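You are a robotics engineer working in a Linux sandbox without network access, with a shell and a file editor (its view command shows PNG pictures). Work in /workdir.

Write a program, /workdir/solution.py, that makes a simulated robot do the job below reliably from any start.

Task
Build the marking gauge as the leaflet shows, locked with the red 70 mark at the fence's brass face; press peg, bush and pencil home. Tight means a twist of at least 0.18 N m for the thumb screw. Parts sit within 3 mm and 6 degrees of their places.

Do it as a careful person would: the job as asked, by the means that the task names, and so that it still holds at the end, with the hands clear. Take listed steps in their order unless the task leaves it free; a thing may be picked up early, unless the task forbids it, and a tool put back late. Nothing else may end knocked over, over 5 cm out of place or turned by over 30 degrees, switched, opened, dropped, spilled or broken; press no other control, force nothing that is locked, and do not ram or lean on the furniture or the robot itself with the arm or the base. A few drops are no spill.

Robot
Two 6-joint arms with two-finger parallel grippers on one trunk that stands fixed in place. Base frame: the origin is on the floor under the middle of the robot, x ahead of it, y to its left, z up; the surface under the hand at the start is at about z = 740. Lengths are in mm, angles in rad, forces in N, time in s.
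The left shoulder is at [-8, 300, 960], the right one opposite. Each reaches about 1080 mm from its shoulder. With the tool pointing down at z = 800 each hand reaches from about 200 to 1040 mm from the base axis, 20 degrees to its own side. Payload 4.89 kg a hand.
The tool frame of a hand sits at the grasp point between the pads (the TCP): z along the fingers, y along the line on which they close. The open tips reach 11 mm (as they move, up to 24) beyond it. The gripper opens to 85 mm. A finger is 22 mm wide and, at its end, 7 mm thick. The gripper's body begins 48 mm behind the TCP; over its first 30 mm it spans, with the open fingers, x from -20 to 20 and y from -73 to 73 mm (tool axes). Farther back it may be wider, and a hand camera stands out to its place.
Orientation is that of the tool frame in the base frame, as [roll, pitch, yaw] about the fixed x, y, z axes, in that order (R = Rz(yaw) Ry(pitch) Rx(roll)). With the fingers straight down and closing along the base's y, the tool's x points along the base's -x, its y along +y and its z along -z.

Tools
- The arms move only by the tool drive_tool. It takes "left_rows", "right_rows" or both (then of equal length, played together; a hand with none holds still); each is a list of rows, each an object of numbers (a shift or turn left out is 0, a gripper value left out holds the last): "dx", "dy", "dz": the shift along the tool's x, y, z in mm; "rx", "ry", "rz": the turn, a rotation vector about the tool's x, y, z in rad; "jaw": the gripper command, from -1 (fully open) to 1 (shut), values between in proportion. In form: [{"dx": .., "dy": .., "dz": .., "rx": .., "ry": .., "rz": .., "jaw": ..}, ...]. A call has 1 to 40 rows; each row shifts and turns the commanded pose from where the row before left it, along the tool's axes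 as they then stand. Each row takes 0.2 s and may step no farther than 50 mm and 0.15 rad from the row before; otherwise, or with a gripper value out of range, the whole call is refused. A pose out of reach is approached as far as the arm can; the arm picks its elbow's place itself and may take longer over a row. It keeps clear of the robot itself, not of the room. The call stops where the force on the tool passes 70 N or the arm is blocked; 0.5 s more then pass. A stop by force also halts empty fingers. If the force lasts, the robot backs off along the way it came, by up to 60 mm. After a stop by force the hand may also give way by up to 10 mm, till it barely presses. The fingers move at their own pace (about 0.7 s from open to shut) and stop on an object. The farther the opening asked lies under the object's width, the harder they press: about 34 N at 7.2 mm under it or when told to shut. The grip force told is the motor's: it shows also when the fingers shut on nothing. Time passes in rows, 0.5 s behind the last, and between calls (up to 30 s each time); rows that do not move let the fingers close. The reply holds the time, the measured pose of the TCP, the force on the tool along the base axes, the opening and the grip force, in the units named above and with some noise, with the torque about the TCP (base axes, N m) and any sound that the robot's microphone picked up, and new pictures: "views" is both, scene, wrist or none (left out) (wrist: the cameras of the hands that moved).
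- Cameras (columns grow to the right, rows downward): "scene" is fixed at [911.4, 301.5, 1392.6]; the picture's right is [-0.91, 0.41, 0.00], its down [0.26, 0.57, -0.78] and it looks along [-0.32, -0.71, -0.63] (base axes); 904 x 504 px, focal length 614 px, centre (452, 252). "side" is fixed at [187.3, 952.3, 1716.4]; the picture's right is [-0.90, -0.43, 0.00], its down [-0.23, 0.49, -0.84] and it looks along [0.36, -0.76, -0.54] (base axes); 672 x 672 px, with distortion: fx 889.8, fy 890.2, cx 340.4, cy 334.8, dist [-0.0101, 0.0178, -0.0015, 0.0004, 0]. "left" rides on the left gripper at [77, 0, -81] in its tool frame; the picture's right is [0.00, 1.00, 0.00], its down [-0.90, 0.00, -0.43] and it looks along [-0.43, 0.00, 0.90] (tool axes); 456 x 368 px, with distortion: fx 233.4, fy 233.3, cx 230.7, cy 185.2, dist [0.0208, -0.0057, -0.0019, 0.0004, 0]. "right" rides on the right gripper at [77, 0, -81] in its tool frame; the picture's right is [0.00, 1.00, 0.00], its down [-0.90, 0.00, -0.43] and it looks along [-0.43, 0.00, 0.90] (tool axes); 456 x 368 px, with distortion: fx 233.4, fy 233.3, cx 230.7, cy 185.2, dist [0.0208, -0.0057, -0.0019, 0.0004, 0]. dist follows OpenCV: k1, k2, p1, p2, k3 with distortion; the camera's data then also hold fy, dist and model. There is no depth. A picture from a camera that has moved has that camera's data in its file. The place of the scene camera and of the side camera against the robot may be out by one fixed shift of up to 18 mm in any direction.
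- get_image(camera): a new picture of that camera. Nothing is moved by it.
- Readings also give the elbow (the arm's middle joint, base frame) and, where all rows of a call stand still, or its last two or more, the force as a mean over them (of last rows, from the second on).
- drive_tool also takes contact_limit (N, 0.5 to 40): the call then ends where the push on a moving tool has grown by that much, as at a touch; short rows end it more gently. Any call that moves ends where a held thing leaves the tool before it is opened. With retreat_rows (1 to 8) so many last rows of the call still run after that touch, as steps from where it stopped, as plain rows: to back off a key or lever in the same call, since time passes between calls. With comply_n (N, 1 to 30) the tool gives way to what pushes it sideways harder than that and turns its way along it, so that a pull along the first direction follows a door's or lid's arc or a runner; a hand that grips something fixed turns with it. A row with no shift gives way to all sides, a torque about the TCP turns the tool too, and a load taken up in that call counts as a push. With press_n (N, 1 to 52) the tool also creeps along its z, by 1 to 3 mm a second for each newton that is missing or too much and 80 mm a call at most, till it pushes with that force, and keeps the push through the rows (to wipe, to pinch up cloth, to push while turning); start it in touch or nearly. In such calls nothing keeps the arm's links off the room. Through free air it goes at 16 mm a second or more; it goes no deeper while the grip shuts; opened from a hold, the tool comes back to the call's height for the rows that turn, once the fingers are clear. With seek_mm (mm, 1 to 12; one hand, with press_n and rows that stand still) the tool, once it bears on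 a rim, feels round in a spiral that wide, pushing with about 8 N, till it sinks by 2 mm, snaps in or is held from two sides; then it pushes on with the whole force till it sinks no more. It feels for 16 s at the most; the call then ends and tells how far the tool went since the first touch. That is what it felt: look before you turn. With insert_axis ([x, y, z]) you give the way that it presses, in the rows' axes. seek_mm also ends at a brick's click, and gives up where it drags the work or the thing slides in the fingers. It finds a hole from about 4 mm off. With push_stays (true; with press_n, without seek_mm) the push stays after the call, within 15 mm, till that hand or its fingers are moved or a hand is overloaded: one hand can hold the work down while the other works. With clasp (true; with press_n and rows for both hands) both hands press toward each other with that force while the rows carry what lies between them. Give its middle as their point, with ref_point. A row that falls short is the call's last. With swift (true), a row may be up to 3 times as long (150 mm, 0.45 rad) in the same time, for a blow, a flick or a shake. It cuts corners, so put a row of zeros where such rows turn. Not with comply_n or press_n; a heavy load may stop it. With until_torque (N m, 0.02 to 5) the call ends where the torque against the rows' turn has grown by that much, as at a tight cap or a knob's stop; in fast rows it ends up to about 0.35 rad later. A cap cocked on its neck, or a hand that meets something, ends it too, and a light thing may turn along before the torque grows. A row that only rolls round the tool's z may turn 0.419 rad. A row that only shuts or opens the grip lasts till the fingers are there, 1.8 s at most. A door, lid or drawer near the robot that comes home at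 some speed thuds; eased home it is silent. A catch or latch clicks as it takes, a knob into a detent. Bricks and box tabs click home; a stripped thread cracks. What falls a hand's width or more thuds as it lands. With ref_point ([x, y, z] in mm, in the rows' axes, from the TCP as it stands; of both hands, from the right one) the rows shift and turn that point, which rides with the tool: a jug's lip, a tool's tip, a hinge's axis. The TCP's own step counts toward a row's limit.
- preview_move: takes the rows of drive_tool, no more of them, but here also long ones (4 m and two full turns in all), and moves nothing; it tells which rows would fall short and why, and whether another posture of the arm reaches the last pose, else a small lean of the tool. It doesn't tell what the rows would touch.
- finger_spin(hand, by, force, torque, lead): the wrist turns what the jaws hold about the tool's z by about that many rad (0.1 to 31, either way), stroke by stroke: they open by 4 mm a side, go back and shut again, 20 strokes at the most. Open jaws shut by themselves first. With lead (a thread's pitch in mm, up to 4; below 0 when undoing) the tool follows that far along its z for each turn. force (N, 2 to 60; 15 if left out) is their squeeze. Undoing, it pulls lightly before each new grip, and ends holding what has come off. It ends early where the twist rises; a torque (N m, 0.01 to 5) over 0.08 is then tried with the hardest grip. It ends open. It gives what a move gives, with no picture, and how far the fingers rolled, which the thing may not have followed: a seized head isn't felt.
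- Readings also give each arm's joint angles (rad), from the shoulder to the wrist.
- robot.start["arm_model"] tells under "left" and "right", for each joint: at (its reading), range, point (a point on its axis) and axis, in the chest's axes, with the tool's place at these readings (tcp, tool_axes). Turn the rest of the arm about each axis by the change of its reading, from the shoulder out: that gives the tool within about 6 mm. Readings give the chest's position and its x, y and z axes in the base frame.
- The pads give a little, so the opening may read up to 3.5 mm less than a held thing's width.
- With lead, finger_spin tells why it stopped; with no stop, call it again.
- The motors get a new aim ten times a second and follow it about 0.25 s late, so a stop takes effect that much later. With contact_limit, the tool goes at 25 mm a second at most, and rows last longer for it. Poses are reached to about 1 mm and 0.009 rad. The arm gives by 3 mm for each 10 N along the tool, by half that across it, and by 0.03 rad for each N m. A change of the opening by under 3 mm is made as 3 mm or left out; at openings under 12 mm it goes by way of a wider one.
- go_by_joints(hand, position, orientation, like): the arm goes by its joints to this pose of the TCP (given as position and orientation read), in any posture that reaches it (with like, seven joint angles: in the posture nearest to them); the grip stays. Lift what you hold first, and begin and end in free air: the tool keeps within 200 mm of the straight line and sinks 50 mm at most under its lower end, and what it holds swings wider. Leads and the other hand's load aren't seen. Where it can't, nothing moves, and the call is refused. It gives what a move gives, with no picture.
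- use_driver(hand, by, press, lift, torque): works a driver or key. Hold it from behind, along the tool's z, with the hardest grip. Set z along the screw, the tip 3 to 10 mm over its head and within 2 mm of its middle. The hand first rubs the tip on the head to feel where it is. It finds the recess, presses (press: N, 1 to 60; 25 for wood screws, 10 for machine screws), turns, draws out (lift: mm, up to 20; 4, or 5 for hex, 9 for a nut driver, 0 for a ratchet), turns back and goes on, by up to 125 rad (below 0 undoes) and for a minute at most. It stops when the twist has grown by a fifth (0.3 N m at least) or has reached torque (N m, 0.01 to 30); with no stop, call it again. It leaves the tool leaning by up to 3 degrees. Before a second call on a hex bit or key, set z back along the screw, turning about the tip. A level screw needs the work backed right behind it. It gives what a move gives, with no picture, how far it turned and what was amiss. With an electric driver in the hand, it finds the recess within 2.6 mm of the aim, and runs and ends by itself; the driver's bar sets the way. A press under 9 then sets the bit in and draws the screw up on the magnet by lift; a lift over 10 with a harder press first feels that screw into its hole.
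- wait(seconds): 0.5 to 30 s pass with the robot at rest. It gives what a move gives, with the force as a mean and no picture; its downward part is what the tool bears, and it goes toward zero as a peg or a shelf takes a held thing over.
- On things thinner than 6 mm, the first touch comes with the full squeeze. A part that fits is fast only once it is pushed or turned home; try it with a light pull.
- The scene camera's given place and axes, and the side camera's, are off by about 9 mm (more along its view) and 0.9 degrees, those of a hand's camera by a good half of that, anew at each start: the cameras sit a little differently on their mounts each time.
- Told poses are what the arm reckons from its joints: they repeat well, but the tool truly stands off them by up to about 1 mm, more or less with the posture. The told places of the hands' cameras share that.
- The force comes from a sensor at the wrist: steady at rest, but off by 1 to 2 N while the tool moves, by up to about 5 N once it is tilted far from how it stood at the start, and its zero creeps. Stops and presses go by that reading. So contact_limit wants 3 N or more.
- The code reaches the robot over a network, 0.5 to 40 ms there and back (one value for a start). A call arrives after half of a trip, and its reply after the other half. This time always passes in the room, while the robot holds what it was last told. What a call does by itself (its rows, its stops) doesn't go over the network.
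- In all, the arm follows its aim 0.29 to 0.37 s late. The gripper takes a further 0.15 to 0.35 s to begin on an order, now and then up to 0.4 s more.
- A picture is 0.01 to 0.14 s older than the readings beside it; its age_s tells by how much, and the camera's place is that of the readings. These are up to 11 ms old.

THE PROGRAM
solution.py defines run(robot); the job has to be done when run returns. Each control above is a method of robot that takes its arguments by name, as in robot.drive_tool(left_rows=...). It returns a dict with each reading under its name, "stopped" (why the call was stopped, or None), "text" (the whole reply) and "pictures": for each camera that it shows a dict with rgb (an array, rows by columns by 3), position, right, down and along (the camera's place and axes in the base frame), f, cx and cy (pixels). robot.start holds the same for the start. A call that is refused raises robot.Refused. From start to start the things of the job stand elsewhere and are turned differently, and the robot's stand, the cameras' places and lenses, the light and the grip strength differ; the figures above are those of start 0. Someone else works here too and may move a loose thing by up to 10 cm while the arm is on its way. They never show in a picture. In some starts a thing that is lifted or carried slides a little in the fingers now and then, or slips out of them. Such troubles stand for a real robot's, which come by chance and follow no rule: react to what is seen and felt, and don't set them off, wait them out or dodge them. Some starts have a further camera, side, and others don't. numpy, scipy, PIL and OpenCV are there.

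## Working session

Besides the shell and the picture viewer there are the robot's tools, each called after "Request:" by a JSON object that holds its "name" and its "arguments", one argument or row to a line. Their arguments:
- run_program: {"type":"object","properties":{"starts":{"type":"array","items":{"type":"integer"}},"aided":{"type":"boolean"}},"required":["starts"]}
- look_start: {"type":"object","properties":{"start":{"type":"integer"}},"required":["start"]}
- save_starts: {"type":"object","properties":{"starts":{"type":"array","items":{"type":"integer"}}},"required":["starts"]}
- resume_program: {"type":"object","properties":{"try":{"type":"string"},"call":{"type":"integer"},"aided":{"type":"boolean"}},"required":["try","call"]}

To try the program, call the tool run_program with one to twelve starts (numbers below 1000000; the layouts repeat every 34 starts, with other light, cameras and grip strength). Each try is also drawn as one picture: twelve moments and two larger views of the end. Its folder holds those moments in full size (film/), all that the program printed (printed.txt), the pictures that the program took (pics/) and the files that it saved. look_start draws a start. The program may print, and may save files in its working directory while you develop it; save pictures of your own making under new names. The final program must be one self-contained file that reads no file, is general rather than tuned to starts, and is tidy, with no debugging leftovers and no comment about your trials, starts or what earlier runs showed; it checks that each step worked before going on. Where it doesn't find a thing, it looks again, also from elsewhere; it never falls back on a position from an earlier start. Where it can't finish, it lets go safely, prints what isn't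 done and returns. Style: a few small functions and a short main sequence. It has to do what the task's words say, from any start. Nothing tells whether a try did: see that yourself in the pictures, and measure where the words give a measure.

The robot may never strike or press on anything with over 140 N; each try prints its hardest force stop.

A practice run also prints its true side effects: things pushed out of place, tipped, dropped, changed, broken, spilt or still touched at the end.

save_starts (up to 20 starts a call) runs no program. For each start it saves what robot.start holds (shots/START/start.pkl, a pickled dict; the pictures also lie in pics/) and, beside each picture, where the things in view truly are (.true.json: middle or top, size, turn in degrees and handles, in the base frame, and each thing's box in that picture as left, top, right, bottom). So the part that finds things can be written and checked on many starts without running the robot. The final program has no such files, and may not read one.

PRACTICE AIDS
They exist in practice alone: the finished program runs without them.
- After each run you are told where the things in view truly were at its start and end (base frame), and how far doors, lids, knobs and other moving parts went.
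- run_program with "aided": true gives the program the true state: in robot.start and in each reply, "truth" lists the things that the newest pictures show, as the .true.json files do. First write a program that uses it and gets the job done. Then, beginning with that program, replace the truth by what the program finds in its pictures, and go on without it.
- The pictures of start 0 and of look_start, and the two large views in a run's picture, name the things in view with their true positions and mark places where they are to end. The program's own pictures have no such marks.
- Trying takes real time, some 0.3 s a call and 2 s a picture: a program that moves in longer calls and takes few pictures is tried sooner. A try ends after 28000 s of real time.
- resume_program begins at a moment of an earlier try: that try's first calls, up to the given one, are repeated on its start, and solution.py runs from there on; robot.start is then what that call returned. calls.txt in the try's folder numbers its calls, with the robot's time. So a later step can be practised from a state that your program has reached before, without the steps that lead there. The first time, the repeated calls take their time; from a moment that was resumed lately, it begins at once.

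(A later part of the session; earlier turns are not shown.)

Request:
{"name": "run_program", "arguments": {
  "starts": [0,3,5,8,11,21,23,26,29,31]
}}

```text
start 0: the program ran to its end; ended at 44 s after 32 calls; force stops 0; side effects: none; picture: runs/006_start0/film.png
truly, at the start (base frame, mm): gauge fence middle [850.0, -492.0, 768.0], turned 175.0 degrees; gauge beam middle [585.0, -275.0, 749.0], turned -84.0 degrees; thumb screw middle [823.0, -221.0, 753.0], turned 140.0 degrees; stop peg middle [785.0, -453.0, 775.0], turned -90.0 degrees; pencil bush middle [805.0, -123.0, 750.0], turned 68.0 degrees; pencil stub middle [784.0, -411.0, 786.0], turned -90.0 degrees; orange nail tin middle [650.0, 52.0, 769.0], turned -113.0 degrees; handle knob middle [580.0, 90.0, 751.0], turned -90.0 degrees; yellow nail tin middle [650.0, 130.0, 769.0], turned -130.0 degrees; black nail tin middle [728.0, 52.0, 769.0], turned -79.0 degrees; white nail tin middle [728.0, 130.0, 769.0], turned -96.0 degrees; blue nail tin middle [806.0, 52.0, 769.0], turned -45.0 degrees; red nail tin middle [806.0, 130.0, 769.0], turned -62.0 degrees
truly, at the end (base frame, mm): gauge fence middle [850.0, -492.0, 768.0], turned 175.0 degrees; gauge beam middle [585.0, -275.0, 749.0], turned -84.0 degrees; thumb screw middle [823.0, -221.0, 753.0], turned 140.0 degrees; stop peg middle [785.0, -453.0, 775.0], turned -90.0 degrees; pencil bush middle [805.0, -123.0, 750.0], turned 68.0 degrees; pencil stub middle [784.0, -411.0, 786.0], turned -90.0 degrees; handle knob middle [580.0, 90.0, 751.0], turned -90.0 degrees; yellow nail tin middle [650.0, 130.0, 769.0], turned -130.0 degrees; tote floor middle [660.0, 320.0, 747.0], turned -90.0 degrees; orange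 nail tin middle [650.0, 52.0, 769.0], turned -113.0 degrees; white nail tin middle [728.0, 130.0, 769.0], turned -96.0 degrees; marking gauge leaflet middle [987.0, -263.0, 873.0], turned -92.0 degrees; black nail tin middle [728.0, 52.0, 769.0], turned -79.0 degrees; long divider middle [785.0, 290.0, 764.0], turned -90.0 degrees

start 3: the program ran to its end; ended at 44 s after 32 calls; force stops 0; side effects: none; picture: runs/006_start3/film.png
truly, at the start (base frame, mm): gauge fence middle [561.0, -317.0, 768.0], turned -146.0 degrees; gauge beam middle [707.0, -184.0, 749.0], turned -103.0 degrees; thumb screw middle [717.0, -586.0, 753.0], turned -76.0 degrees; stop peg middle [735.0, -503.0, 775.0], turned -90.0 degrees; pencil bush middle [716.0, -110.0, 768.0], turned 178.0 degrees; pencil stub middle [734.0, -460.0, 786.0], turned -90.0 degrees; orange nail tin middle [600.0, 2.0, 769.0], turned -113.0 degrees; handle knob middle [530.0, 40.0, 751.0], turned -90.0 degrees; yellow nail tin middle [600.0, 80.0, 769.0], turned -130.0 degrees; black nail tin middle [678.0, 2.0, 769.0], turned -79.0 degrees; white nail tin middle [678.0, 80.0, 769.0], turned -96.0 degrees; blue nail tin middle [756.0, 2.0, 769.0], turned -45.0 degrees; red nail tin middle [756.0, 80.0, 769.0], turned -62.0 degrees
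truly, at the end (base frame, mm): gauge fence middle [564.0, -242.0, 768.0], turned -142.0 degrees; gauge beam middle [707.0, -184.0, 749.0], turned -103.0 degrees; thumb screw middle [717.0, -586.0, 753.0], turned -76.0 degrees; stop peg middle [735.0, -503.0, 775.0], turned -90.0 degrees; pencil bush middle [716.0, -110.0, 768.0], turned 178.0 degrees; pencil stub middle [734.0, -460.0, 786.0], turned -90.0 degrees; tote floor middle [610.0, 270.0, 747.0], turned -90.0 degrees; yellow nail tin middle [600.0, 80.0, 769.0], turned -130.0 degrees; handle knob middle [530.0, 40.0, 751.0], turned -90.0 degrees; white nail tin middle [678.0, 80.0, 769.0], turned -96.0 degrees; orange nail tin middle [600.0, 2.0, 769.0], turned -113.0 degrees; long divider middle [735.0, 240.0, 764.0], turned -90.0 degrees; marking gauge leaflet middle [912.0, -246.0, 873.0], turned -94.0 degrees; tote side middle [775.0, 240.0, 764.0], turned -90.0 degrees; black nail tin middle [678.0, 2.0, 769.0], turned -79.0 degrees; red nail tin middle [756.0, 80.0, 769.0], turned -62.0 degrees

start 5: the program ran to its end; ended at 42 s after 32 calls; force stops 0; side effects: none; picture: runs/006_start5/film.png
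truly, at the start (base frame, mm): gauge fence middle [653.0, -179.0, 768.0], turned -65.0 degrees; gauge beam middle [763.0, -161.0, 749.0], turned 72.0 degrees; thumb screw middle [628.0, -414.0, 753.0], turned -15.0 degrees; stop peg middle [735.0, -453.0, 775.0], turned -90.0 degrees; pencil bush middle [757.0, -96.0, 754.0], turned 157.0 degrees; pencil stub middle [734.0, -410.0, 786.0], turned -90.0 degrees; orange nail tin middle [600.0, 52.0, 769.0], turned -113.0 degrees; yellow nail tin middle [600.0, 130.0, 769.0], turned -130.0 degrees; handle knob middle [530.0, 90.0, 751.0], turned -90.0 degrees; black nail tin middle [678.0, 52.0, 769.0], turned -79.0 degrees; white nail tin middle [678.0, 130.0, 769.0], turned -96.0 degrees; blue nail tin middle [756.0, 52.0, 769.0], turned -45.0 degrees; red nail tin middle [756.0, 130.0, 769.0], turned -62.0 degrees; tote floor middle [610.0, 320.0, 747.0], turned -90.0 degrees; long divider middle [735.0, 290.0, 764.0], turned -90.0 degrees; tote side middle [775.0, 290.0, 764.0], turned -90.0 degrees
truly, at the end (base frame, mm): gauge fence middle [653.0, -179.0, 768.0], turned -65.0 degrees; gauge beam middle [763.0, -161.0, 749.0], turned 72.0 degrees; thumb screw middle [628.0, -414.0, 753.0], turned -15.0 degrees; stop peg middle [735.0, -453.0, 775.0], turned -90.0 degrees; pencil bush middle [757.0, -96.0, 754.0], turned 157.0 degrees; pencil stub middle [734.0, -410.0, 786.0], turned -90.0 degrees; yellow nail tin middle [600.0, 130.0, 769.0], turned -130.0 degrees; handle knob middle [530.0, 90.0, 751.0], turned -90.0 degrees; tote floor middle [610.0, 320.0, 747.0], turned -90.0 degrees; orange nail tin middle [600.0, 52.0, 769.0], turned -113.0 degrees; white nail tin middle [678.0, 130.0, 769.0],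 turned -96.0 degrees; long divider middle [735.0, 290.0, 764.0], turned -90.0 degrees; black nail tin middle [678.0, 52.0, 769.0], turned -79.0 degrees; marking gauge leaflet middle [939.0, -267.0, 873.0], turned -91.0 degrees; red nail tin middle [756.0, 130.0, 769.0], turned -62.0 degrees; tote side middle [775.0, 290.0, 764.0], turned -90.0 degrees

start 8: the program ran to its end; ended at 43 s after 32 calls; force stops 0; side effects: none; picture: runs/006_start8/film.png
truly, at the start (base frame, mm): gauge fence middle [747.0, -534.0, 768.0], turned 169.0 degrees; gauge beam middle [874.0, -501.0, 749.0], turned 87.0 degrees; thumb screw middle [772.0, -250.0, 753.0], turned -50.0 degrees; stop peg middle [835.0, -503.0, 775.0], turned -90.0 degrees; pencil bush middle [771.0, -431.0, 750.0], turned -175.0 degrees; pencil stub middle [834.0, -460.0, 786.0], turned -90.0 degrees; orange nail tin middle [700.0, 2.0, 769.0], turned -113.0 degrees; handle knob middle [630.0, 40.0, 751.0], turned -90.0 degrees; yellow nail tin middle [700.0, 80.0, 769.0], turned -130.0 degrees; black nail tin middle [778.0, 2.0, 769.0], turned -79.0 degrees; white nail tin middle [778.0, 80.0, 769.0], turned -96.0 degrees; blue nail tin middle [856.0, 2.0, 769.0], turned -45.0 degrees; red nail tin middle [856.0, 80.0, 769.0], turned -62.0 degrees
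truly, at the end (base frame, mm): gauge fence middle [747.0, -534.0, 768.0], turned 169.0 degrees; gauge beam middle [874.0, -501.0, 749.0], turned 87.0 degrees; thumb screw middle [772.0, -250.0, 753.0], turned -50.0 degrees; stop peg middle [835.0, -503.0, 775.0], turned -90.0 degrees; pencil bush middle [771.0, -431.0, 750.0], turned -175.0 degrees; pencil stub middle [834.0, -460.0, 786.0], turned -90.0 degrees; tote floor middle [710.0, 270.0, 747.0], turned -90.0 degrees; handle knob middle [630.0, 40.0, 751.0], turned -90.0 degrees; yellow nail tin middle [700.0, 80.0, 769.0], turned -130.0 degrees; marking gauge leaflet middle [1021.0, -244.0, 873.0], turned -88.0 degrees; orange nail tin middle [700.0, 2.0, 769.0], turned -113.0 degrees

start 11: the program ran to its end; ended at 46 s after 32 calls; force stops 0; side effects: none; picture: runs/006_start11/film.png
truly, at the start (base frame, mm): gauge fence middle [613.0, -558.0, 768.0], turned 137.0 degrees; gauge beam middle [566.0, -407.0, 749.0], turned 140.0 degrees; thumb screw middle [635.0, -283.0, 753.0], turned 66.0 degrees; stop peg middle [735.0, -603.0, 775.0], turned -90.0 degrees; pencil bush middle [775.0, -433.0, 750.0], turned -115.0 degrees; pencil stub middle [734.0, -561.0, 786.0], turned -90.0 degrees; yellow nail tin middle [600.0, -20.0, 769.0], turned -130.0 degrees; orange nail tin middle [600.0, -98.0, 769.0], turned -113.0 degrees; handle knob middle [530.0, -60.0, 751.0], turned -90.0 degrees; white nail tin middle [678.0, -20.0, 769.0], turned -96.0 degrees; black nail tin middle [678.0, -98.0, 769.0], turned -79.0 degrees; red nail tin middle [756.0, -20.0, 769.0], turned -62.0 degrees; blue nail tin middle [756.0, -98.0, 769.0], turned -45.0 degrees; tote floor middle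 [610.0, 170.0, 747.0], turned -90.0 degrees; long divider middle [735.0, 140.0, 764.0], turned -90.0 degrees; tote side middle [775.0, 140.0, 764.0], turned -90.0 degrees
truly, at the end (base frame, mm): gauge fence middle [613.0, -558.0, 768.0], turned 137.0 degrees; gauge beam middle [566.0, -407.0, 749.0], turned 140.0 degrees; thumb screw middle [635.0, -283.0, 753.0], turned 66.0 degrees; stop peg middle [735.0, -603.0, 775.0], turned -90.0 degrees; pencil bush middle [775.0, -433.0, 750.0], turned -115.0 degrees; pencil stub middle [734.0, -561.0, 786.0], turned -90.0 degrees; tote floor middle [610.0, 170.0, 747.0], turned -90.0 degrees; marking gauge leaflet middle [923.0, -432.0, 873.0], turned -88.0 degrees; yellow nail tin middle [600.0, -20.0, 769.0], turned -130.0 degrees; long divider middle [735.0, 140.0, 764.0], turned -90.0 degrees; handle knob middle [530.0, -60.0, 751.0], turned -90.0 degrees; tote side middle [775.0, 140.0, 764.0], turned -90.0 degrees

start 21: the program ran to its end; ended at 42 s after 32 calls; force stops 0; side effects: none; picture: runs/006_start21/film.png
truly, at the start (base frame, mm): gauge fence middle [814.0, -235.0, 768.0], turned -55.0 degrees; gauge beam middle [820.0, -427.0, 749.0], turned 88.0 degrees; thumb screw middle [910.0, -58.0, 753.0], turned -30.0 degrees; stop peg middle [885.0, -453.0, 775.0], turned -90.0 degrees; pencil bush middle [798.0, -122.0, 750.0], turned 17.0 degrees; pencil stub middle [884.0, -410.0, 786.0], turned -90.0 degrees; handle knob middle [680.0, 90.0, 751.0], turned -90.0 degrees; yellow nail tin middle [750.0, 130.0, 769.0], turned -130.0 degrees; orange nail tin middle [750.0, 52.0, 769.0], turned -113.0 degrees; white nail tin middle [828.0, 130.0, 769.0], turned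 -96.0 degrees; black nail tin middle [828.0, 52.0, 769.0], turned -79.0 degrees; tote floor middle [760.0, 320.0, 747.0], turned -90.0 degrees
truly, at the end (base frame, mm): gauge fence middle [814.0, -235.0, 768.0], turned -55.0 degrees; gauge beam middle [820.0, -427.0, 749.0], turned 88.0 degrees; thumb screw middle [910.0, -58.0, 753.0], turned -30.0 degrees; stop peg middle [885.0, -453.0, 775.0], turned -90.0 degrees; pencil bush middle [798.0, -122.0, 750.0], turned 17.0 degrees; pencil stub middle [884.0, -410.0, 786.0], turned -90.0 degrees; handle knob middle [680.0, 90.0, 751.0], turned -90.0 degrees; marking gauge leaflet middle [1086.0, -237.0, 873.0], turned -86.0 degrees; yellow nail tin middle [750.0, 130.0, 769.0], turned -130.0 degrees; tote floor middle [760.0, 320.0, 747.0], turned -90.0 degrees

start 23: the program ran to its end; ended at 42 s after 32 calls; force stops 0; side effects: none; picture: runs/006_start23/film.png
truly, at the start (base frame, mm): gauge fence middle [742.0, -224.0, 768.0], turned -140.0 degrees; gauge beam middle [707.0, -61.0, 749.0], turned 12.0 degrees; thumb screw middle [835.0, -437.0, 753.0], turned -143.0 degrees; stop peg middle [785.0, -453.0, 775.0], turned -90.0 degrees; pencil bush middle [846.0, -487.0, 750.0], turned -40.0 degrees; pencil stub middle [784.0, -410.0, 786.0], turned -90.0 degrees; orange nail tin middle [650.0, 52.0, 769.0], turned -113.0 degrees; handle knob middle [580.0, 90.0, 751.0], turned -90.0 degrees; yellow nail tin middle [650.0, 130.0, 769.0], turned -130.0 degrees; black nail tin middle [728.0, 52.0, 769.0], turned -79.0 degrees; white nail tin middle [728.0, 130.0, 769.0], turned -96.0 degrees; blue nail tin middle [806.0, 52.0, 769.0], turned -45.0 degrees; red nail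 tin middle [806.0, 130.0, 769.0], turned -62.0 degrees; tote floor middle [660.0, 320.0, 747.0], turned -90.0 degrees
truly, at the end (base frame, mm): gauge fence middle [742.0, -224.0, 768.0], turned -140.0 degrees; gauge beam middle [707.0, -61.0, 749.0], turned 12.0 degrees; thumb screw middle [835.0, -437.0, 753.0], turned -143.0 degrees; stop peg middle [785.0, -453.0, 775.0], turned -90.0 degrees; pencil bush middle [846.0, -487.0, 750.0], turned -40.0 degrees; pencil stub middle [784.0, -410.0, 786.0], turned -90.0 degrees; handle knob middle [580.0, 90.0, 751.0], turned -90.0 degrees; yellow nail tin middle [650.0, 130.0, 769.0], turned -130.0 degrees; tote floor middle [660.0, 320.0, 747.0], turned -90.0 degrees; orange nail tin middle [650.0, 52.0, 769.0], turned -113.0 degrees; white nail tin middle [728.0, 130.0, 769.0], turned -96.0 degrees; marking gauge leaflet middle [980.0, -222.0, 873.0], turned -89.0 degrees; black nail tin middle [728.0, 52.0, 769.0], turned -79.0 degrees; long divider middle [785.0, 290.0, 764.0], turned -90.0 degrees

start 26: the program ran to its end; ended at 45 s after 32 calls; force stops 0; side effects: none; picture: runs/006_start26/film.png
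truly, at the start (base frame, mm): gauge fence middle [670.0, -167.0, 768.0], turned 69.0 degrees; gauge beam middle [579.0, -441.0, 749.0], turned 105.0 degrees; thumb screw middle [758.0, -207.0, 753.0], turned -132.0 degrees; stop peg middle [785.0, -503.0, 775.0], turned -90.0 degrees; pencil bush middle [871.0, -497.0, 750.0], turned -19.0 degrees; pencil stub middle [784.0, -460.0, 786.0], turned -90.0 degrees; orange nail tin middle [650.0, 2.0, 769.0], turned -113.0 degrees; handle knob middle [580.0, 40.0, 751.0], turned -90.0 degrees; yellow nail tin middle [650.0, 80.0, 769.0], turned -130.0 degrees; black nail tin middle [728.0, 2.0, 769.0], turned -79.0 degrees; white nail tin middle [728.0, 80.0, 769.0], turned -96.0 degrees; blue nail tin middle [806.0, 2.0, 769.0], turned -45.0 degrees; red nail tin middle [806.0, 80.0, 769.0], turned -62.0 degrees; tote floor middle [660.0, 270.0, 747.0], turned -90.0 degrees; long divider middle [785.0, 240.0, 764.0], turned -90.0 degrees
truly, at the end (base frame, mm): gauge fence middle [670.0, -167.0, 768.0], turned 69.0 degrees; gauge beam middle [579.0, -441.0, 749.0], turned 105.0 degrees; thumb screw middle [758.0, -207.0, 753.0], turned -132.0 degrees; stop peg middle [785.0, -503.0, 775.0], turned -90.0 degrees; pencil bush middle [871.0, -497.0, 750.0], turned -19.0 degrees; pencil stub middle [784.0, -460.0, 786.0], turned -90.0 degrees; tote floor middle [660.0, 270.0, 747.0], turned -90.0 degrees; yellow nail tin middle [650.0, 80.0, 769.0], turned -130.0 degrees; handle knob middle [580.0, 40.0, 751.0], turned -90.0 degrees; marking gauge leaflet middle [997.0, -336.0, 873.0], turned -90.0 degrees; orange nail tin middle [650.0, 2.0, 769.0], turned -113.0 degrees; white nail tin middle [728.0, 80.0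, 769.0], turned -96.0 degrees; long divider middle [785.0, 240.0, 764.0], turned -90.0 degrees

start 29: the program ran to its end; ended at 45 s after 32 calls; force stops 0; side effects: none; picture: runs/006_start29/film.png
truly, at the start (base frame, mm): gauge fence middle [557.0, -174.0, 768.0], turned -73.0 degrees; gauge beam middle [555.0, -439.0, 749.0], turned -16.0 degrees; thumb screw middle [746.0, -642.0, 753.0], turned -146.0 degrees; stop peg middle [735.0, -553.0, 775.0], turned -90.0 degrees; pencil bush middle [818.0, -562.0, 750.0], turned -94.0 degrees; pencil stub middle [734.0, -510.0, 786.0], turned -90.0 degrees; orange nail tin middle [600.0, -48.0, 769.0], turned -113.0 degrees; yellow nail tin middle [600.0, 30.0, 769.0], turned -130.0 degrees; handle knob middle [530.0, -10.0, 751.0], turned -90.0 degrees; black nail tin middle [678.0, -48.0, 769.0], turned -79.0 degrees; white nail tin middle [678.0, 30.0, 769.0], turned -96.0 degrees; blue nail tin middle [756.0, -48.0, 769.0], turned -45.0 degrees; red nail tin middle [756.0, 30.0, 769.0], turned -62.0 degrees; tote floor middle [610.0, 220.0, 747.0], turned -90.0 degrees; long divider middle [735.0, 190.0, 764.0], turned -90.0 degrees; tote side middle [775.0, 190.0, 764.0], turned -90.0 degrees
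truly, at the end (base frame, mm): gauge fence middle [557.0, -174.0, 768.0], turned -73.0 degrees; gauge beam middle [555.0, -439.0, 749.0], turned -16.0 degrees; thumb screw middle [746.0, -642.0, 753.0], turned -146.0 degrees; stop peg middle [735.0, -553.0, 775.0], turned -90.0 degrees; pencil bush middle [818.0, -562.0, 750.0], turned -94.0 degrees; pencil stub middle [734.0, -510.0, 786.0], turned -90.0 degrees; tote floor middle [610.0, 220.0, 747.0], turned -90.0 degrees; yellow nail tin middle [600.0, 30.0, 769.0], turned -130.0 degrees; handle knob middle [530.0, -10.0, 751.0], turned -90.0 degrees; long divider middle [735.0, 190.0, 764.0], turned -90.0 degrees; white nail tin middle [678.0, 30.0, 769.0], turned -96.0 degrees; orange nail tin middle [600.0, -48.0, 769.0], turned -113.0 degrees; tote side middle [775.0, 190.0, 764.0], turned -90.0 degrees; marking gauge leaflet middle [947.0, -300.0, 873.0], turned -91.0 degrees

start 31: the program ran to its end; ended at 44 s after 32 calls; force stops 0; side effects: none; picture: runs/006_start31/film.png
truly, at the start (base frame, mm): gauge fence middle [539.0, -399.0, 768.0], turned 81.0 degrees; gauge beam middle [755.0, -257.0, 749.0], turned 95.0 degrees; thumb screw middle [756.0, -392.0, 753.0], turned -15.0 degrees; stop peg middle [785.0, -553.0, 775.0], turned -90.0 degrees; pencil bush middle [581.0, -332.0, 750.0], turned -160.0 degrees; pencil stub middle [784.0, -510.0, 786.0], turned -90.0 degrees; handle knob middle [580.0, -10.0, 751.0], turned -90.0 degrees; orange nail tin middle [650.0, -48.0, 769.0], turned -113.0 degrees; yellow nail tin middle [650.0, 30.0, 769.0], turned -130.0 degrees; black nail tin middle [728.0, -48.0, 769.0], turned -79.0 degrees; white nail tin middle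 [728.0, 30.0, 769.0], turned -96.0 degrees
truly, at the end (base frame, mm): gauge fence middle [539.0, -399.0, 768.0], turned 81.0 degrees; gauge beam middle [755.0, -257.0, 749.0], turned 95.0 degrees; thumb screw middle [756.0, -392.0, 753.0], turned -15.0 degrees; stop peg middle [785.0, -553.0, 775.0], turned -90.0 degrees; pencil bush middle [581.0, -332.0, 750.0], turned -160.0 degrees; pencil stub middle [784.0, -510.0, 786.0], turned -90.0 degrees; tote floor middle [660.0, 220.0, 747.0], turned -90.0 degrees; yellow nail tin middle [650.0, 30.0, 769.0], turned -130.0 degrees; handle knob middle [580.0, -10.0, 751.0], turned -90.0 degrees; marking gauge leaflet middle [997.0, -368.0, 873.0], turned -89.0 degrees; long divider middle [785.0, 190.0, 764.0], turned -90.0 degrees
```

```bash
cd /workdir && ls && ls src dev runs && cat src/a_geometry.py
```

```text
dev
pics
runs
shots
solution.py
src
start0
summ.py
dev:
build.sh
cal0.py
common.py
hooks.py
lib0.py
m1.py
mont.py
t1.py
x_survey.py

runs:
003_start0
004_start1
004_start3
004_start5
004_start8
005_start16
006_start0
006_start11
006_start21
006_start23
006_start26
006_start29
006_start3
006_start31
006_start5
006_start8

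src:
a_geometry.py
b_vision.py
c_arm.py
"""Builds the marking gauge: fence, beam, thumb screw, stop peg, bush and pencil.

Lengths are in mm. Poses are 4 x 4 matrices in the robot's base frame. Everything is found with
the hand cameras, which are first calibrated on the grain of the bench.
"""
import functools
import itertools

import cv2
import numpy as np
from scipy.optimize import least_squares
from scipy.spatial.transform import Rotation

X, Y, Z = np.eye(3)
DEG = np.pi / 180


class Trouble(Exception):
    """A step did not work; the state has to be looked at anew."""


# ---------------------------------------------------------------- geometry

def frame(place=(0, 0, 0), turn=(0, 0, 0)):
    """A pose from a place and a rotation vector or matrix."""
    pose, turn = np.eye(4), np.asarray(turn, float)
    pose[:3, :3] = turn if turn.ndim == 2 else cv2.Rodrigues(turn)[0]
    pose[:3, 3] = place
    return pose


def inv(pose):
    return np.linalg.inv(pose)


def carry(pose, points):
    return np.asarray(points, float) @ pose[:3, :3].T + pose[:3, 3]


def unit(vector):
    return vector / max(np.linalg.norm(vector), 1e-9)


def rotvec(matrix):
    return Rotation.from_matrix(matrix[:3, :3]).as_rotvec()


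def angle(a, b):
    return float(np.arccos(np.clip(unit(a) @ unit(b), -1, 1)))


def heading(vector):
    return float(np.arctan2(vector[1], vector[0]))


def shifted(pose, by):
    return frame(by) @ pose


def turned(pose, turn, about):
    """The pose turned by a rotation vector about a point."""
    return frame(about, turn) @ frame(-np.asarray(about, float)) @ pose


def swing(a, b):
    """The shortest turn that takes direction a to b."""
    return unit(np.cross(a, b)) * angle(a, b)


def down(place=(0, 0, 0), yaw=0, pitch=0):
    """A tool pose that closes level. At yaw 0 its camera is on the robot's side; with a positive
    pitch the fingers point away from the camera's side."""
    return frame(place, Z * yaw) @ frame(turn=Y * (np.pi - pitch))


def box(xs, ys, zs):
    return np.array(list(itertools.product(xs, ys, zs)), float)


def rod(radius, zs, x=0, y=0):
    around = np.linspace(0, 2 * np.pi, 24, endpoint=False)
    return np.array([(x + radius * np.cos(a), y + radius * np.sin(a), z) for z in zs for a in around])


# ---------------------------------------------------------------- the parts

class Shape:
    """solids: convex bodies. marks: (outline, colour, side it is seen from or None).
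    seed: (colour, point, area in mm2) of the patch by which it is first spotted.
    grips: (point, closing axis or None for any radial one, width)."""

    def __init__(self, solids, marks, seed, grips=()):
        self.solids, self.marks, self.seed, self.grips = solids, marks, seed, grips
        self.points = np.vstack(solids)
        self.round = len(solids[0]) > 8


def turned_shape(rods, colour, grips, marks=()):
    """A round part: z runs from its tip to its head, and its origin is where it seats."""
    solids = [rod(radius, zs) for radius, zs in rods]
    area = sum(2 * radius * (zs[1] - zs[0]) for radius, zs in rods)
    middle = sum(radius * (zs[1] ** 2 - zs[0] ** 2) for radius, zs in rods) / area
    marks = [(solid, colour, None) for solid in solids] + list(marks)
    return Shape(solids, marks, (colour, Z * middle, area), grips)


HOLES = {'peg': 0, 'pencil': 42, 'bush': 84, 'screw': 126}   # along the holder
HOLDER_HEIGHT = 36
BEAM_HOLE, MARK, FACE = 85, 15, 15   # along the beam from its middle; brass face from the fence's
BEAM_TOP, FENCE_TOP = 9.5, 28        # above their middles

SHAPES = {
    'fence': Shape(
        [box((-15, 15), (-32.5, 32.5), (-28, 28))],
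        [(np.vstack([box((-15, 15), (-32.5, 32.5), (-27, 19)), box((-15, 15), (-30, 30), (-28, 25)),
                     box((-15, 15), (-24, 24), (28,))]), 'walnut', None),
         (rod(7.3, (28,)), 'brass', Z), (rod(4.1, (28,)), 'dark', Z),
         (box((15,), (15, 27), (-25, 22)), 'brass', X), (box((15,), (-27, -15), (-25, 22)), 'brass', X)],
        ('walnut', (0, 0, 0), 2800),
        [((0, 0, 10), Y, 65), ((0, 0, 19), X, 30), ((0, 20, 10), X, 30), ((0, -20, 10), X, 30)]),
    'beam': Shape(
        [box((-100, 100), (-11, 11), (-BEAM_TOP, BEAM_TOP))],
        [(box((-100, 100), (-11, 11), (BEAM_TOP,)), 'pale', Z),
         (rod(7.5, (BEAM_TOP,), BEAM_HOLE), 'dark', Z), (rod(4, (BEAM_TOP,), -BEAM_HOLE), 'dark', Z)],
        ('dark', (BEAM_HOLE, 0, BEAM_TOP), 180),
        [((x, 0, 0), Y, 22) for x in (0, 30, -30, 60, -60, 85, -85)]),
    'holder': Shape(
        [box((-20, 20), (-18, 144), (-HOLDER_HEIGHT, 0))],
        [(box((-20, 20), (-18, 144), (0,)), 'pale', Z),
         (rod(8, (0,), 0, HOLES['bush']), 'dark', Z), (rod(4.4, (0,), 0, HOLES['screw']), 'dark', Z)],
        ('dark', (0, HOLES['bush'], 0), 200)),
    'screw': turned_shape([(13, (0, 12)), (3.7, (-28, 0))], 'brass',
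                          [((0, 0, 6), None, 26), ((0, 0, -8), Z, 40)]),
    'bush': turned_shape([(10.3, (0, 11)), (7.5, (-18, 0))], 'steel',
                         [((0, 0, 5.5), None, 21), ((0, 0, -3.5), Z, 29)]),
    'peg': turned_shape([(7, (0, 14)), (4, (-16, 0))], 'black', [((0, 0, 7), None, 14)]),
    'pencil': turned_shape([(5, (-32, 52))], 'red', [((0, 0, 42), None, 10), ((0, 0, 20), None, 10)]),
}
```

```bash
cd /workdir && cat src/b_vision.py
```

```text
# ---------------------------------------------------------------- seeing

class View:
    """A picture of a hand camera, with its colours taken relative to the bench's."""

    def __init__(self, picture, tcp, mount, wood=None, hands=()):
        axes = np.array([picture['right'], picture['down'], picture['along']]).T
        self.told = frame(tcp, Rotation.from_matrix(axes).as_matrix())
        self.pose = self.told @ mount
        self.lens = np.array([[picture['f'], 0, picture['cx'] - .5],
                              [0, picture.get('fy', picture['f']), picture['cy'] - .5], [0, 0, 1]])
        self.dist = np.array(picture.get('dist', np.zeros(5)), float)
        self.log = np.log(cv2.GaussianBlur(picture['rgb'].astype(np.float32), (0, 0), .6) + 8)
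        self.wood = np.median(self.log[:240], axis=(0, 1)) if wood is None else wood
        self.colours = colour_maps(self.log - self.wood.astype(np.float32))
        self.free = np.ones(self.log.shape[:2], np.float32)
        for ball in hands:
            depth = (ball[:3] - self.pose[:3, 3]) @ self.pose[:3, 2]
            if depth > ball[3] + 10:
                cv2.circle(self.free, self.project(ball[:3]).round().astype(int).tolist(),
                           int(1.1 * picture['f'] * ball[3] / depth + 1), 0, -1)

    def project(self, points):
        local = (np.asarray(points, float) - self.pose[:3, 3]) @ self.pose[:3, :3]
        x, y = (np.clip(local[..., i] / np.maximum(local[..., 2], 1), -2, 2) for i in (0, 1))
        k1, k2, p1, p2, k3 = self.dist
        r = x * x + y * y
        grow = 1 + r * (k1 + r * (k2 + r * k3))
        bent = np.stack([x * grow + 2 * p1 * x * y + p2 * (r + 2 * x * x),
                         y * grow + 2 * p2 * x * y + p1 * (r + 2 * y * y)], -1)
        return bent * np.diag(self.lens)[:2] + self.lens[:2, 2]

    def rays(self, pixels):
        flat = cv2.undistortPoints(np.reshape(pixels, (-1, 1, 2)).astype(float), self.lens, self.dist)
        return np.c_[flat[:, 0], np.ones(len(flat))]


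def colour_maps(log):
    """For each colour a map that rises by about 1 from the bench to that colour."""
    light, red, yellow = log.mean(2), log[..., 0] - log[..., 1], log[..., 1] - log[..., 2]
    grey = np.clip(-(red + yellow) / .28, 0, 1)
    return {'walnut': np.clip(red / .12, 0, 1), 'brass': np.clip(yellow / .6, 0, 1),
            'red': np.clip((red - np.maximum(yellow, 0) / 2) / .55, 0, 1), 'steel': grey,
            'black': np.clip((-light - .2) / .6 + grey * .3, 0, 1.2),
            'dark': -light / .6, 'pale': light / .3, 'foreign': np.hypot(red / .1, yellow / .13)}


def sample(image, pixels):
    pixels = np.asarray(pixels, np.float32).reshape(len(pixels), -1, 2)
    return cv2.remap(image, pixels[..., 0], pixels[..., 1], cv2.INTER_LINEAR)


def on_level(camera, rays, z):
    """Where rays of a camera meet the level plane at height z."""
    along = rays @ camera[:3, :3].T
    return camera[:3, 3] + along * ((z - camera[2, 3]) / along[:, 2:])


def level_grid(xs, ys, z, step=1):
    x, y = np.meshgrid(np.arange(*xs, step), np.arange(*ys, step), indexing='ij')
    return np.stack([x, y, np.full(x.shape, z)], -1)


def grain_matches(a, b, grid, reach, half=20):
    """Patches of the bench that two views both show: their rays in each, and weights."""
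    maps, seen = [], np.ones(grid.shape[:2], bool)
    for view in (a, b):
        pixels = view.project(grid)
        light = sample(view.colours['pale'], pixels)
        maps.append(cv2.GaussianBlur(light, (0, 0), 1) - cv2.GaussianBlur(light, (0, 0), 4))
        seen &= cv2.erode(sample(view.free, pixels), np.ones((9, 9))) > .5
    found, edge = [], half + reach
    for i, j in itertools.product(*(range(edge, n - edge, 30) for n in seen.shape)):
        patch = np.s_[i - half:i + half + 1, j - half:j + half + 1]
        if not seen[patch].all():
            continue
        likeness = cv2.matchTemplate(maps[1][i - edge:i + edge + 1, j - edge:j + edge + 1],
                                     maps[0][patch], cv2.TM_CCOEFF_NORMED)
        u, v = np.unravel_index(likeness.argmax(), likeness.shape)
        if likeness[u, v] < .7 or min(u, v) == 0 or max(u, v) == 2 * reach:
            continue
        s = likeness[u - 1:u + 2, v - 1:v + 2].astype(float)
        twist = (s[0, 2] + s[2, 0] - s[0, 0] - s[2, 2]) / 4
        sharp = np.array([[2 * s[1, 1] - s[0, 1] - s[2, 1], twist], [twist, 2 * s[1, 1] - s[1, 0] - s[1, 2]]])
        if np.linalg.eigvalsh(sharp)[0] > 1e-3:
            peak = np.linalg.solve(2 * sharp, [s[2, 1] - s[0, 1], s[1, 2] - s[1, 0]]) + (u, v) - reach
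            found.append((grid[i, j], grid[i, j] + (*peak, 0), np.linalg.cholesky(5 * sharp).T))
    if found:
        here, there, weights = map(np.array, zip(*found))
        return a, a.rays(a.project(here)), b, b.rays(b.project(there)), weights


def fit_mount(views, mount, xs, ys, top):
    """The camera's mount and the bench's height at which all views agree about the grain."""
    def misses(guess):
        mount, top = frame(guess[:3], guess[3:6]), guess[6]
        return np.concatenate([
            np.einsum('nij,nj->ni', weights, (on_level(a.told @ mount, from_a, top)
                                              - on_level(b.told @ mount, from_b, top))[:, :2]).ravel()
            for a, from_a, b, from_b, weights in pairs])

    guess = np.r_[mount[:3, 3], rotvec(mount), top]
    for reach, slack in ((18, 1), (6, .3), (3, .2)):
        grid = level_grid(xs, ys, guess[6])
        pairs = [pair for a, b in itertools.combinations(views, 2) if (pair := grain_matches(a, b, grid, reach))]
        if len(pairs) < len(views):
            raise Trouble('too little of the bench is seen to calibrate a camera')
        guess = least_squares(misses, guess, loss='cauchy', f_scale=slack, x_scale=[1] * 3 + [.005] * 3 + [1]).x
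        for view in views:
            view.pose = view.told @ frame(guess[:3], guess[3:6])
    if np.median(np.abs(misses(guess))) > .4:
        raise Trouble('the views of the bench do not agree')
    return frame(guess[:3], guess[3:6]), guess[6]


def hull(pixels):
    """The corners' numbers, and the sides' lengths and outward normals."""
    order = cv2.convexHull(pixels.astype(np.float32), returnPoints=False).ravel()
    sides = np.roll(pixels[order], -1, 0) - pixels[order]
    lengths = np.maximum(np.hypot(*sides.T), 1e-6)
    return order, lengths, sides[:, ::-1] * (1, -1) / lengths[:, None]


def within(pixels, corners, margin):
    order, _, normals = hull(corners)
    return (pixels @ normals.T - (corners[order] * normals).sum(1)).max(1) < margin


def outlines(shape, pose, view, covers=()):
    """The marks' visible edges: colour, points in the part's frame, pixels and normals."""
    marks = [(points, colour, side, view.project(carry(pose, points))) for points, colour, side in shape.marks
             if side is None or unit(carry(inv(pose), view.pose[:3, 3]) - points.mean(0)) @ side > .2]
    for points, colour, side, corners in marks:
        order, lengths, normals = hull(corners)
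        ends = np.cumsum(lengths)
        count = int(np.clip(ends[-1] / 3, 12, 90))
        along = (np.arange(count) + .5) * ends[-1] / count
        index = np.searchsorted(ends, along)
        back = ((ends[index] - along) / lengths[index])[:, None]
        spots = points[order[index]] * back + points[np.roll(order, -1)[index]] * (1 - back)
        pixels, normals = view.project(carry(pose, spots)), normals[index]
        keep = np.minimum(*(sample(view.free, pixels + normals * out)[:, 0] for out in (0, 2))) > .9
        hiding = [other[3] for other in marks if side is None and other[2] is None and other[0] is not points]
        for other in hiding + [view.project(cover) for cover in covers]:
            keep &= ~within(pixels, other, 1.5)
        if keep.any():
            yield colour, spots[keep], pixels[keep], normals[keep]


def likeness(shape, pose, views, covers=()):
    """From 0 to 1: how much of the part's outline the views show at this pose."""
    total, weight = 0, 1
    for view in views:
        for colour, _, pixels, normals in outlines(shape, pose, view, covers):
            inner, outer = (sample(view.colours[colour], pixels + normals * out) for out in (-1.8, 1.8))
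            total += np.clip((inner - outer) / .5, -.3, 1).mean() * len(pixels) ** .5
            weight += len(pixels) ** .5
    return total / weight


def fit(shape, pose, views, slack, axes=np.eye(4), reaches=(6, 4, 3, 2, 2), covers=()):
    """Moves the pose till its edges lie on those in the views. slack: how far it is likely to be
    off along (mm) and about (degrees) the given axes."""
    slack, axes = np.multiply(slack, [1] * 3 + [DEG] * 3), axes[:3, :3]
    moved = np.zeros(6)
    for reach in reaches:
        normal, pull = np.diag(slack ** -2.), -moved / slack ** 2
        steps = np.arange(-reach, reach + .1, .5)
        for view in views:
            for colour, spots, pixels, normals in outlines(shape, pose, view, covers):
                line = pixels[:, None] + normals[:, None] * steps[:, None]
                fall = (sample(view.colours[colour], line - normals[:, None] * .75)
                        - sample(view.colours[colour], line + normals[:, None] * .75))
                fall = np.maximum(fall, 0) * (sample(view.free, line) > .9) + 1e-6
                best = (np.minimum(fall, .6) + .1 * fall) * np.exp(-.5 * (steps / reach) ** 2)
                near = fall ** 3 * (np.abs(steps - steps[best.argmax(1), None]) < 1.6)
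                miss = (near * steps).sum(1) / near.sum(1)
                weight = np.minimum(fall.max(1) / .3, 1) ** 2 / (1 + (miss / (.35 * reach)) ** 2)
                points = carry(pose, spots)
                ways = [*axes.T, *(np.cross(axis, points - pose[:3, 3]) for axis in axes.T)]
                slope = np.array([((view.project(points + way * 1e-3) - pixels) * normals).sum(1) * 1e3
                                  for way in ways])
                normal += slope * weight @ slope.T
                pull += slope * weight @ miss
        step = np.linalg.solve(normal, pull)
        moved += step
        pose = shifted(turned(pose, axes @ step[3:], pose[:3, 3]), axes @ step[:3])
    return pose


ON_BENCH = (10, 10, .02, .02, .02, 20)
LOOSE = (8, 8, 5, 10, 10, 20)


def stances(name):
    """The ways in which a part can rest: how it is turned, before any turn about the vertical."""
    if name in ('holder', 'beam'):
        return [frame()]
    if name == 'fence':
        return [frame()]
    lean = {'bush': 80, 'peg': 78}.get(name, 90)
    ends = [frame(turn=Y * np.pi), frame()] if name in ('bush', 'screw') else []
    return [frame(turn=Y * lean * DEG)] + ends


def resting(name, pose, top):
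    """The pose raised or lowered till the part touches the bench."""
    return shifted(pose, Z * (top - carry(pose, SHAPES[name].points)[:, 2].min()))


def patches(name, view, top):
    """Rays to patches that have the part's colour and about its size, with the way they stretch."""
    colour, _, area = SHAPES[name].seed
    strength = view.colours[colour]
    if colour == 'dark':
        strength = cv2.morphologyEx(strength, cv2.MORPH_TOPHAT, np.ones((35, 35))) * .6
    mask = cv2.morphologyEx((strength * view.free > .55).astype(np.uint8), cv2.MORPH_OPEN, np.ones((3, 3)))
    count, labels, stats, middles = cv2.connectedComponentsWithStats(mask)
    for i in range(1, count):
        ray = view.rays(middles[i])
        depth = (on_level(view.pose, ray, top + 15)[0] - view.pose[:3, 3]) @ view.pose[:3, 2]
        if depth > 0 and .25 < stats[i, 4] * (depth / view.lens[0, 0]) ** 2 / area < 3:
            spread = on_level(view.pose, view.rays(np.argwhere(labels == i)[:, ::-1]), top + 15)
            yield ray, heading(np.linalg.eigh(np.cov(spread[:, :2].T))[1][:, 1])


def search(name, views, top, allowed=lambda place: True):
    """The pose that explains the views best, and its likeness."""
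    shape, tried = SHAPES[name], []
    turns = np.linspace(0, 2 * np.pi, {'beam': 120, 'holder': 60}.get(name, 8), endpoint=False)
    for view in views:
        for ray, stretch in patches(name, view, top):
            guesses = []
            for stance, turn in itertools.product(stances(name), turns):
                pose = resting(name, frame(turn=Z * (stretch + turn)) @ stance, top)
                spot = carry(pose, shape.seed[1])
                pose = shifted(pose, on_level(view.pose, ray, spot[2])[0] - spot)
                if allowed(pose[:3, 3]) and (turn == 0 or not shape.round or abs(pose[2, 2]) < .9):
                    if len(turns) == 8:
                        pose = fit(shape, pose, [view], ON_BENCH, reaches=(6, 4))
                    guesses.append((likeness(shape, pose, [view]), pose))
            tried += sorted(guesses, key=lambda guess: -guess[0])[:3]
    best = None, 0
    for _, pose in sorted(tried, key=lambda guess: -guess[0])[:12]:
        pose = fit(shape, pose, views, LOOSE if shape.round else ON_BENCH, reaches=(10, 7, 5, 4, 3, 2))
        best = max(best, (pose, likeness(shape, pose, views)), key=lambda found: found[1])
    return best
```

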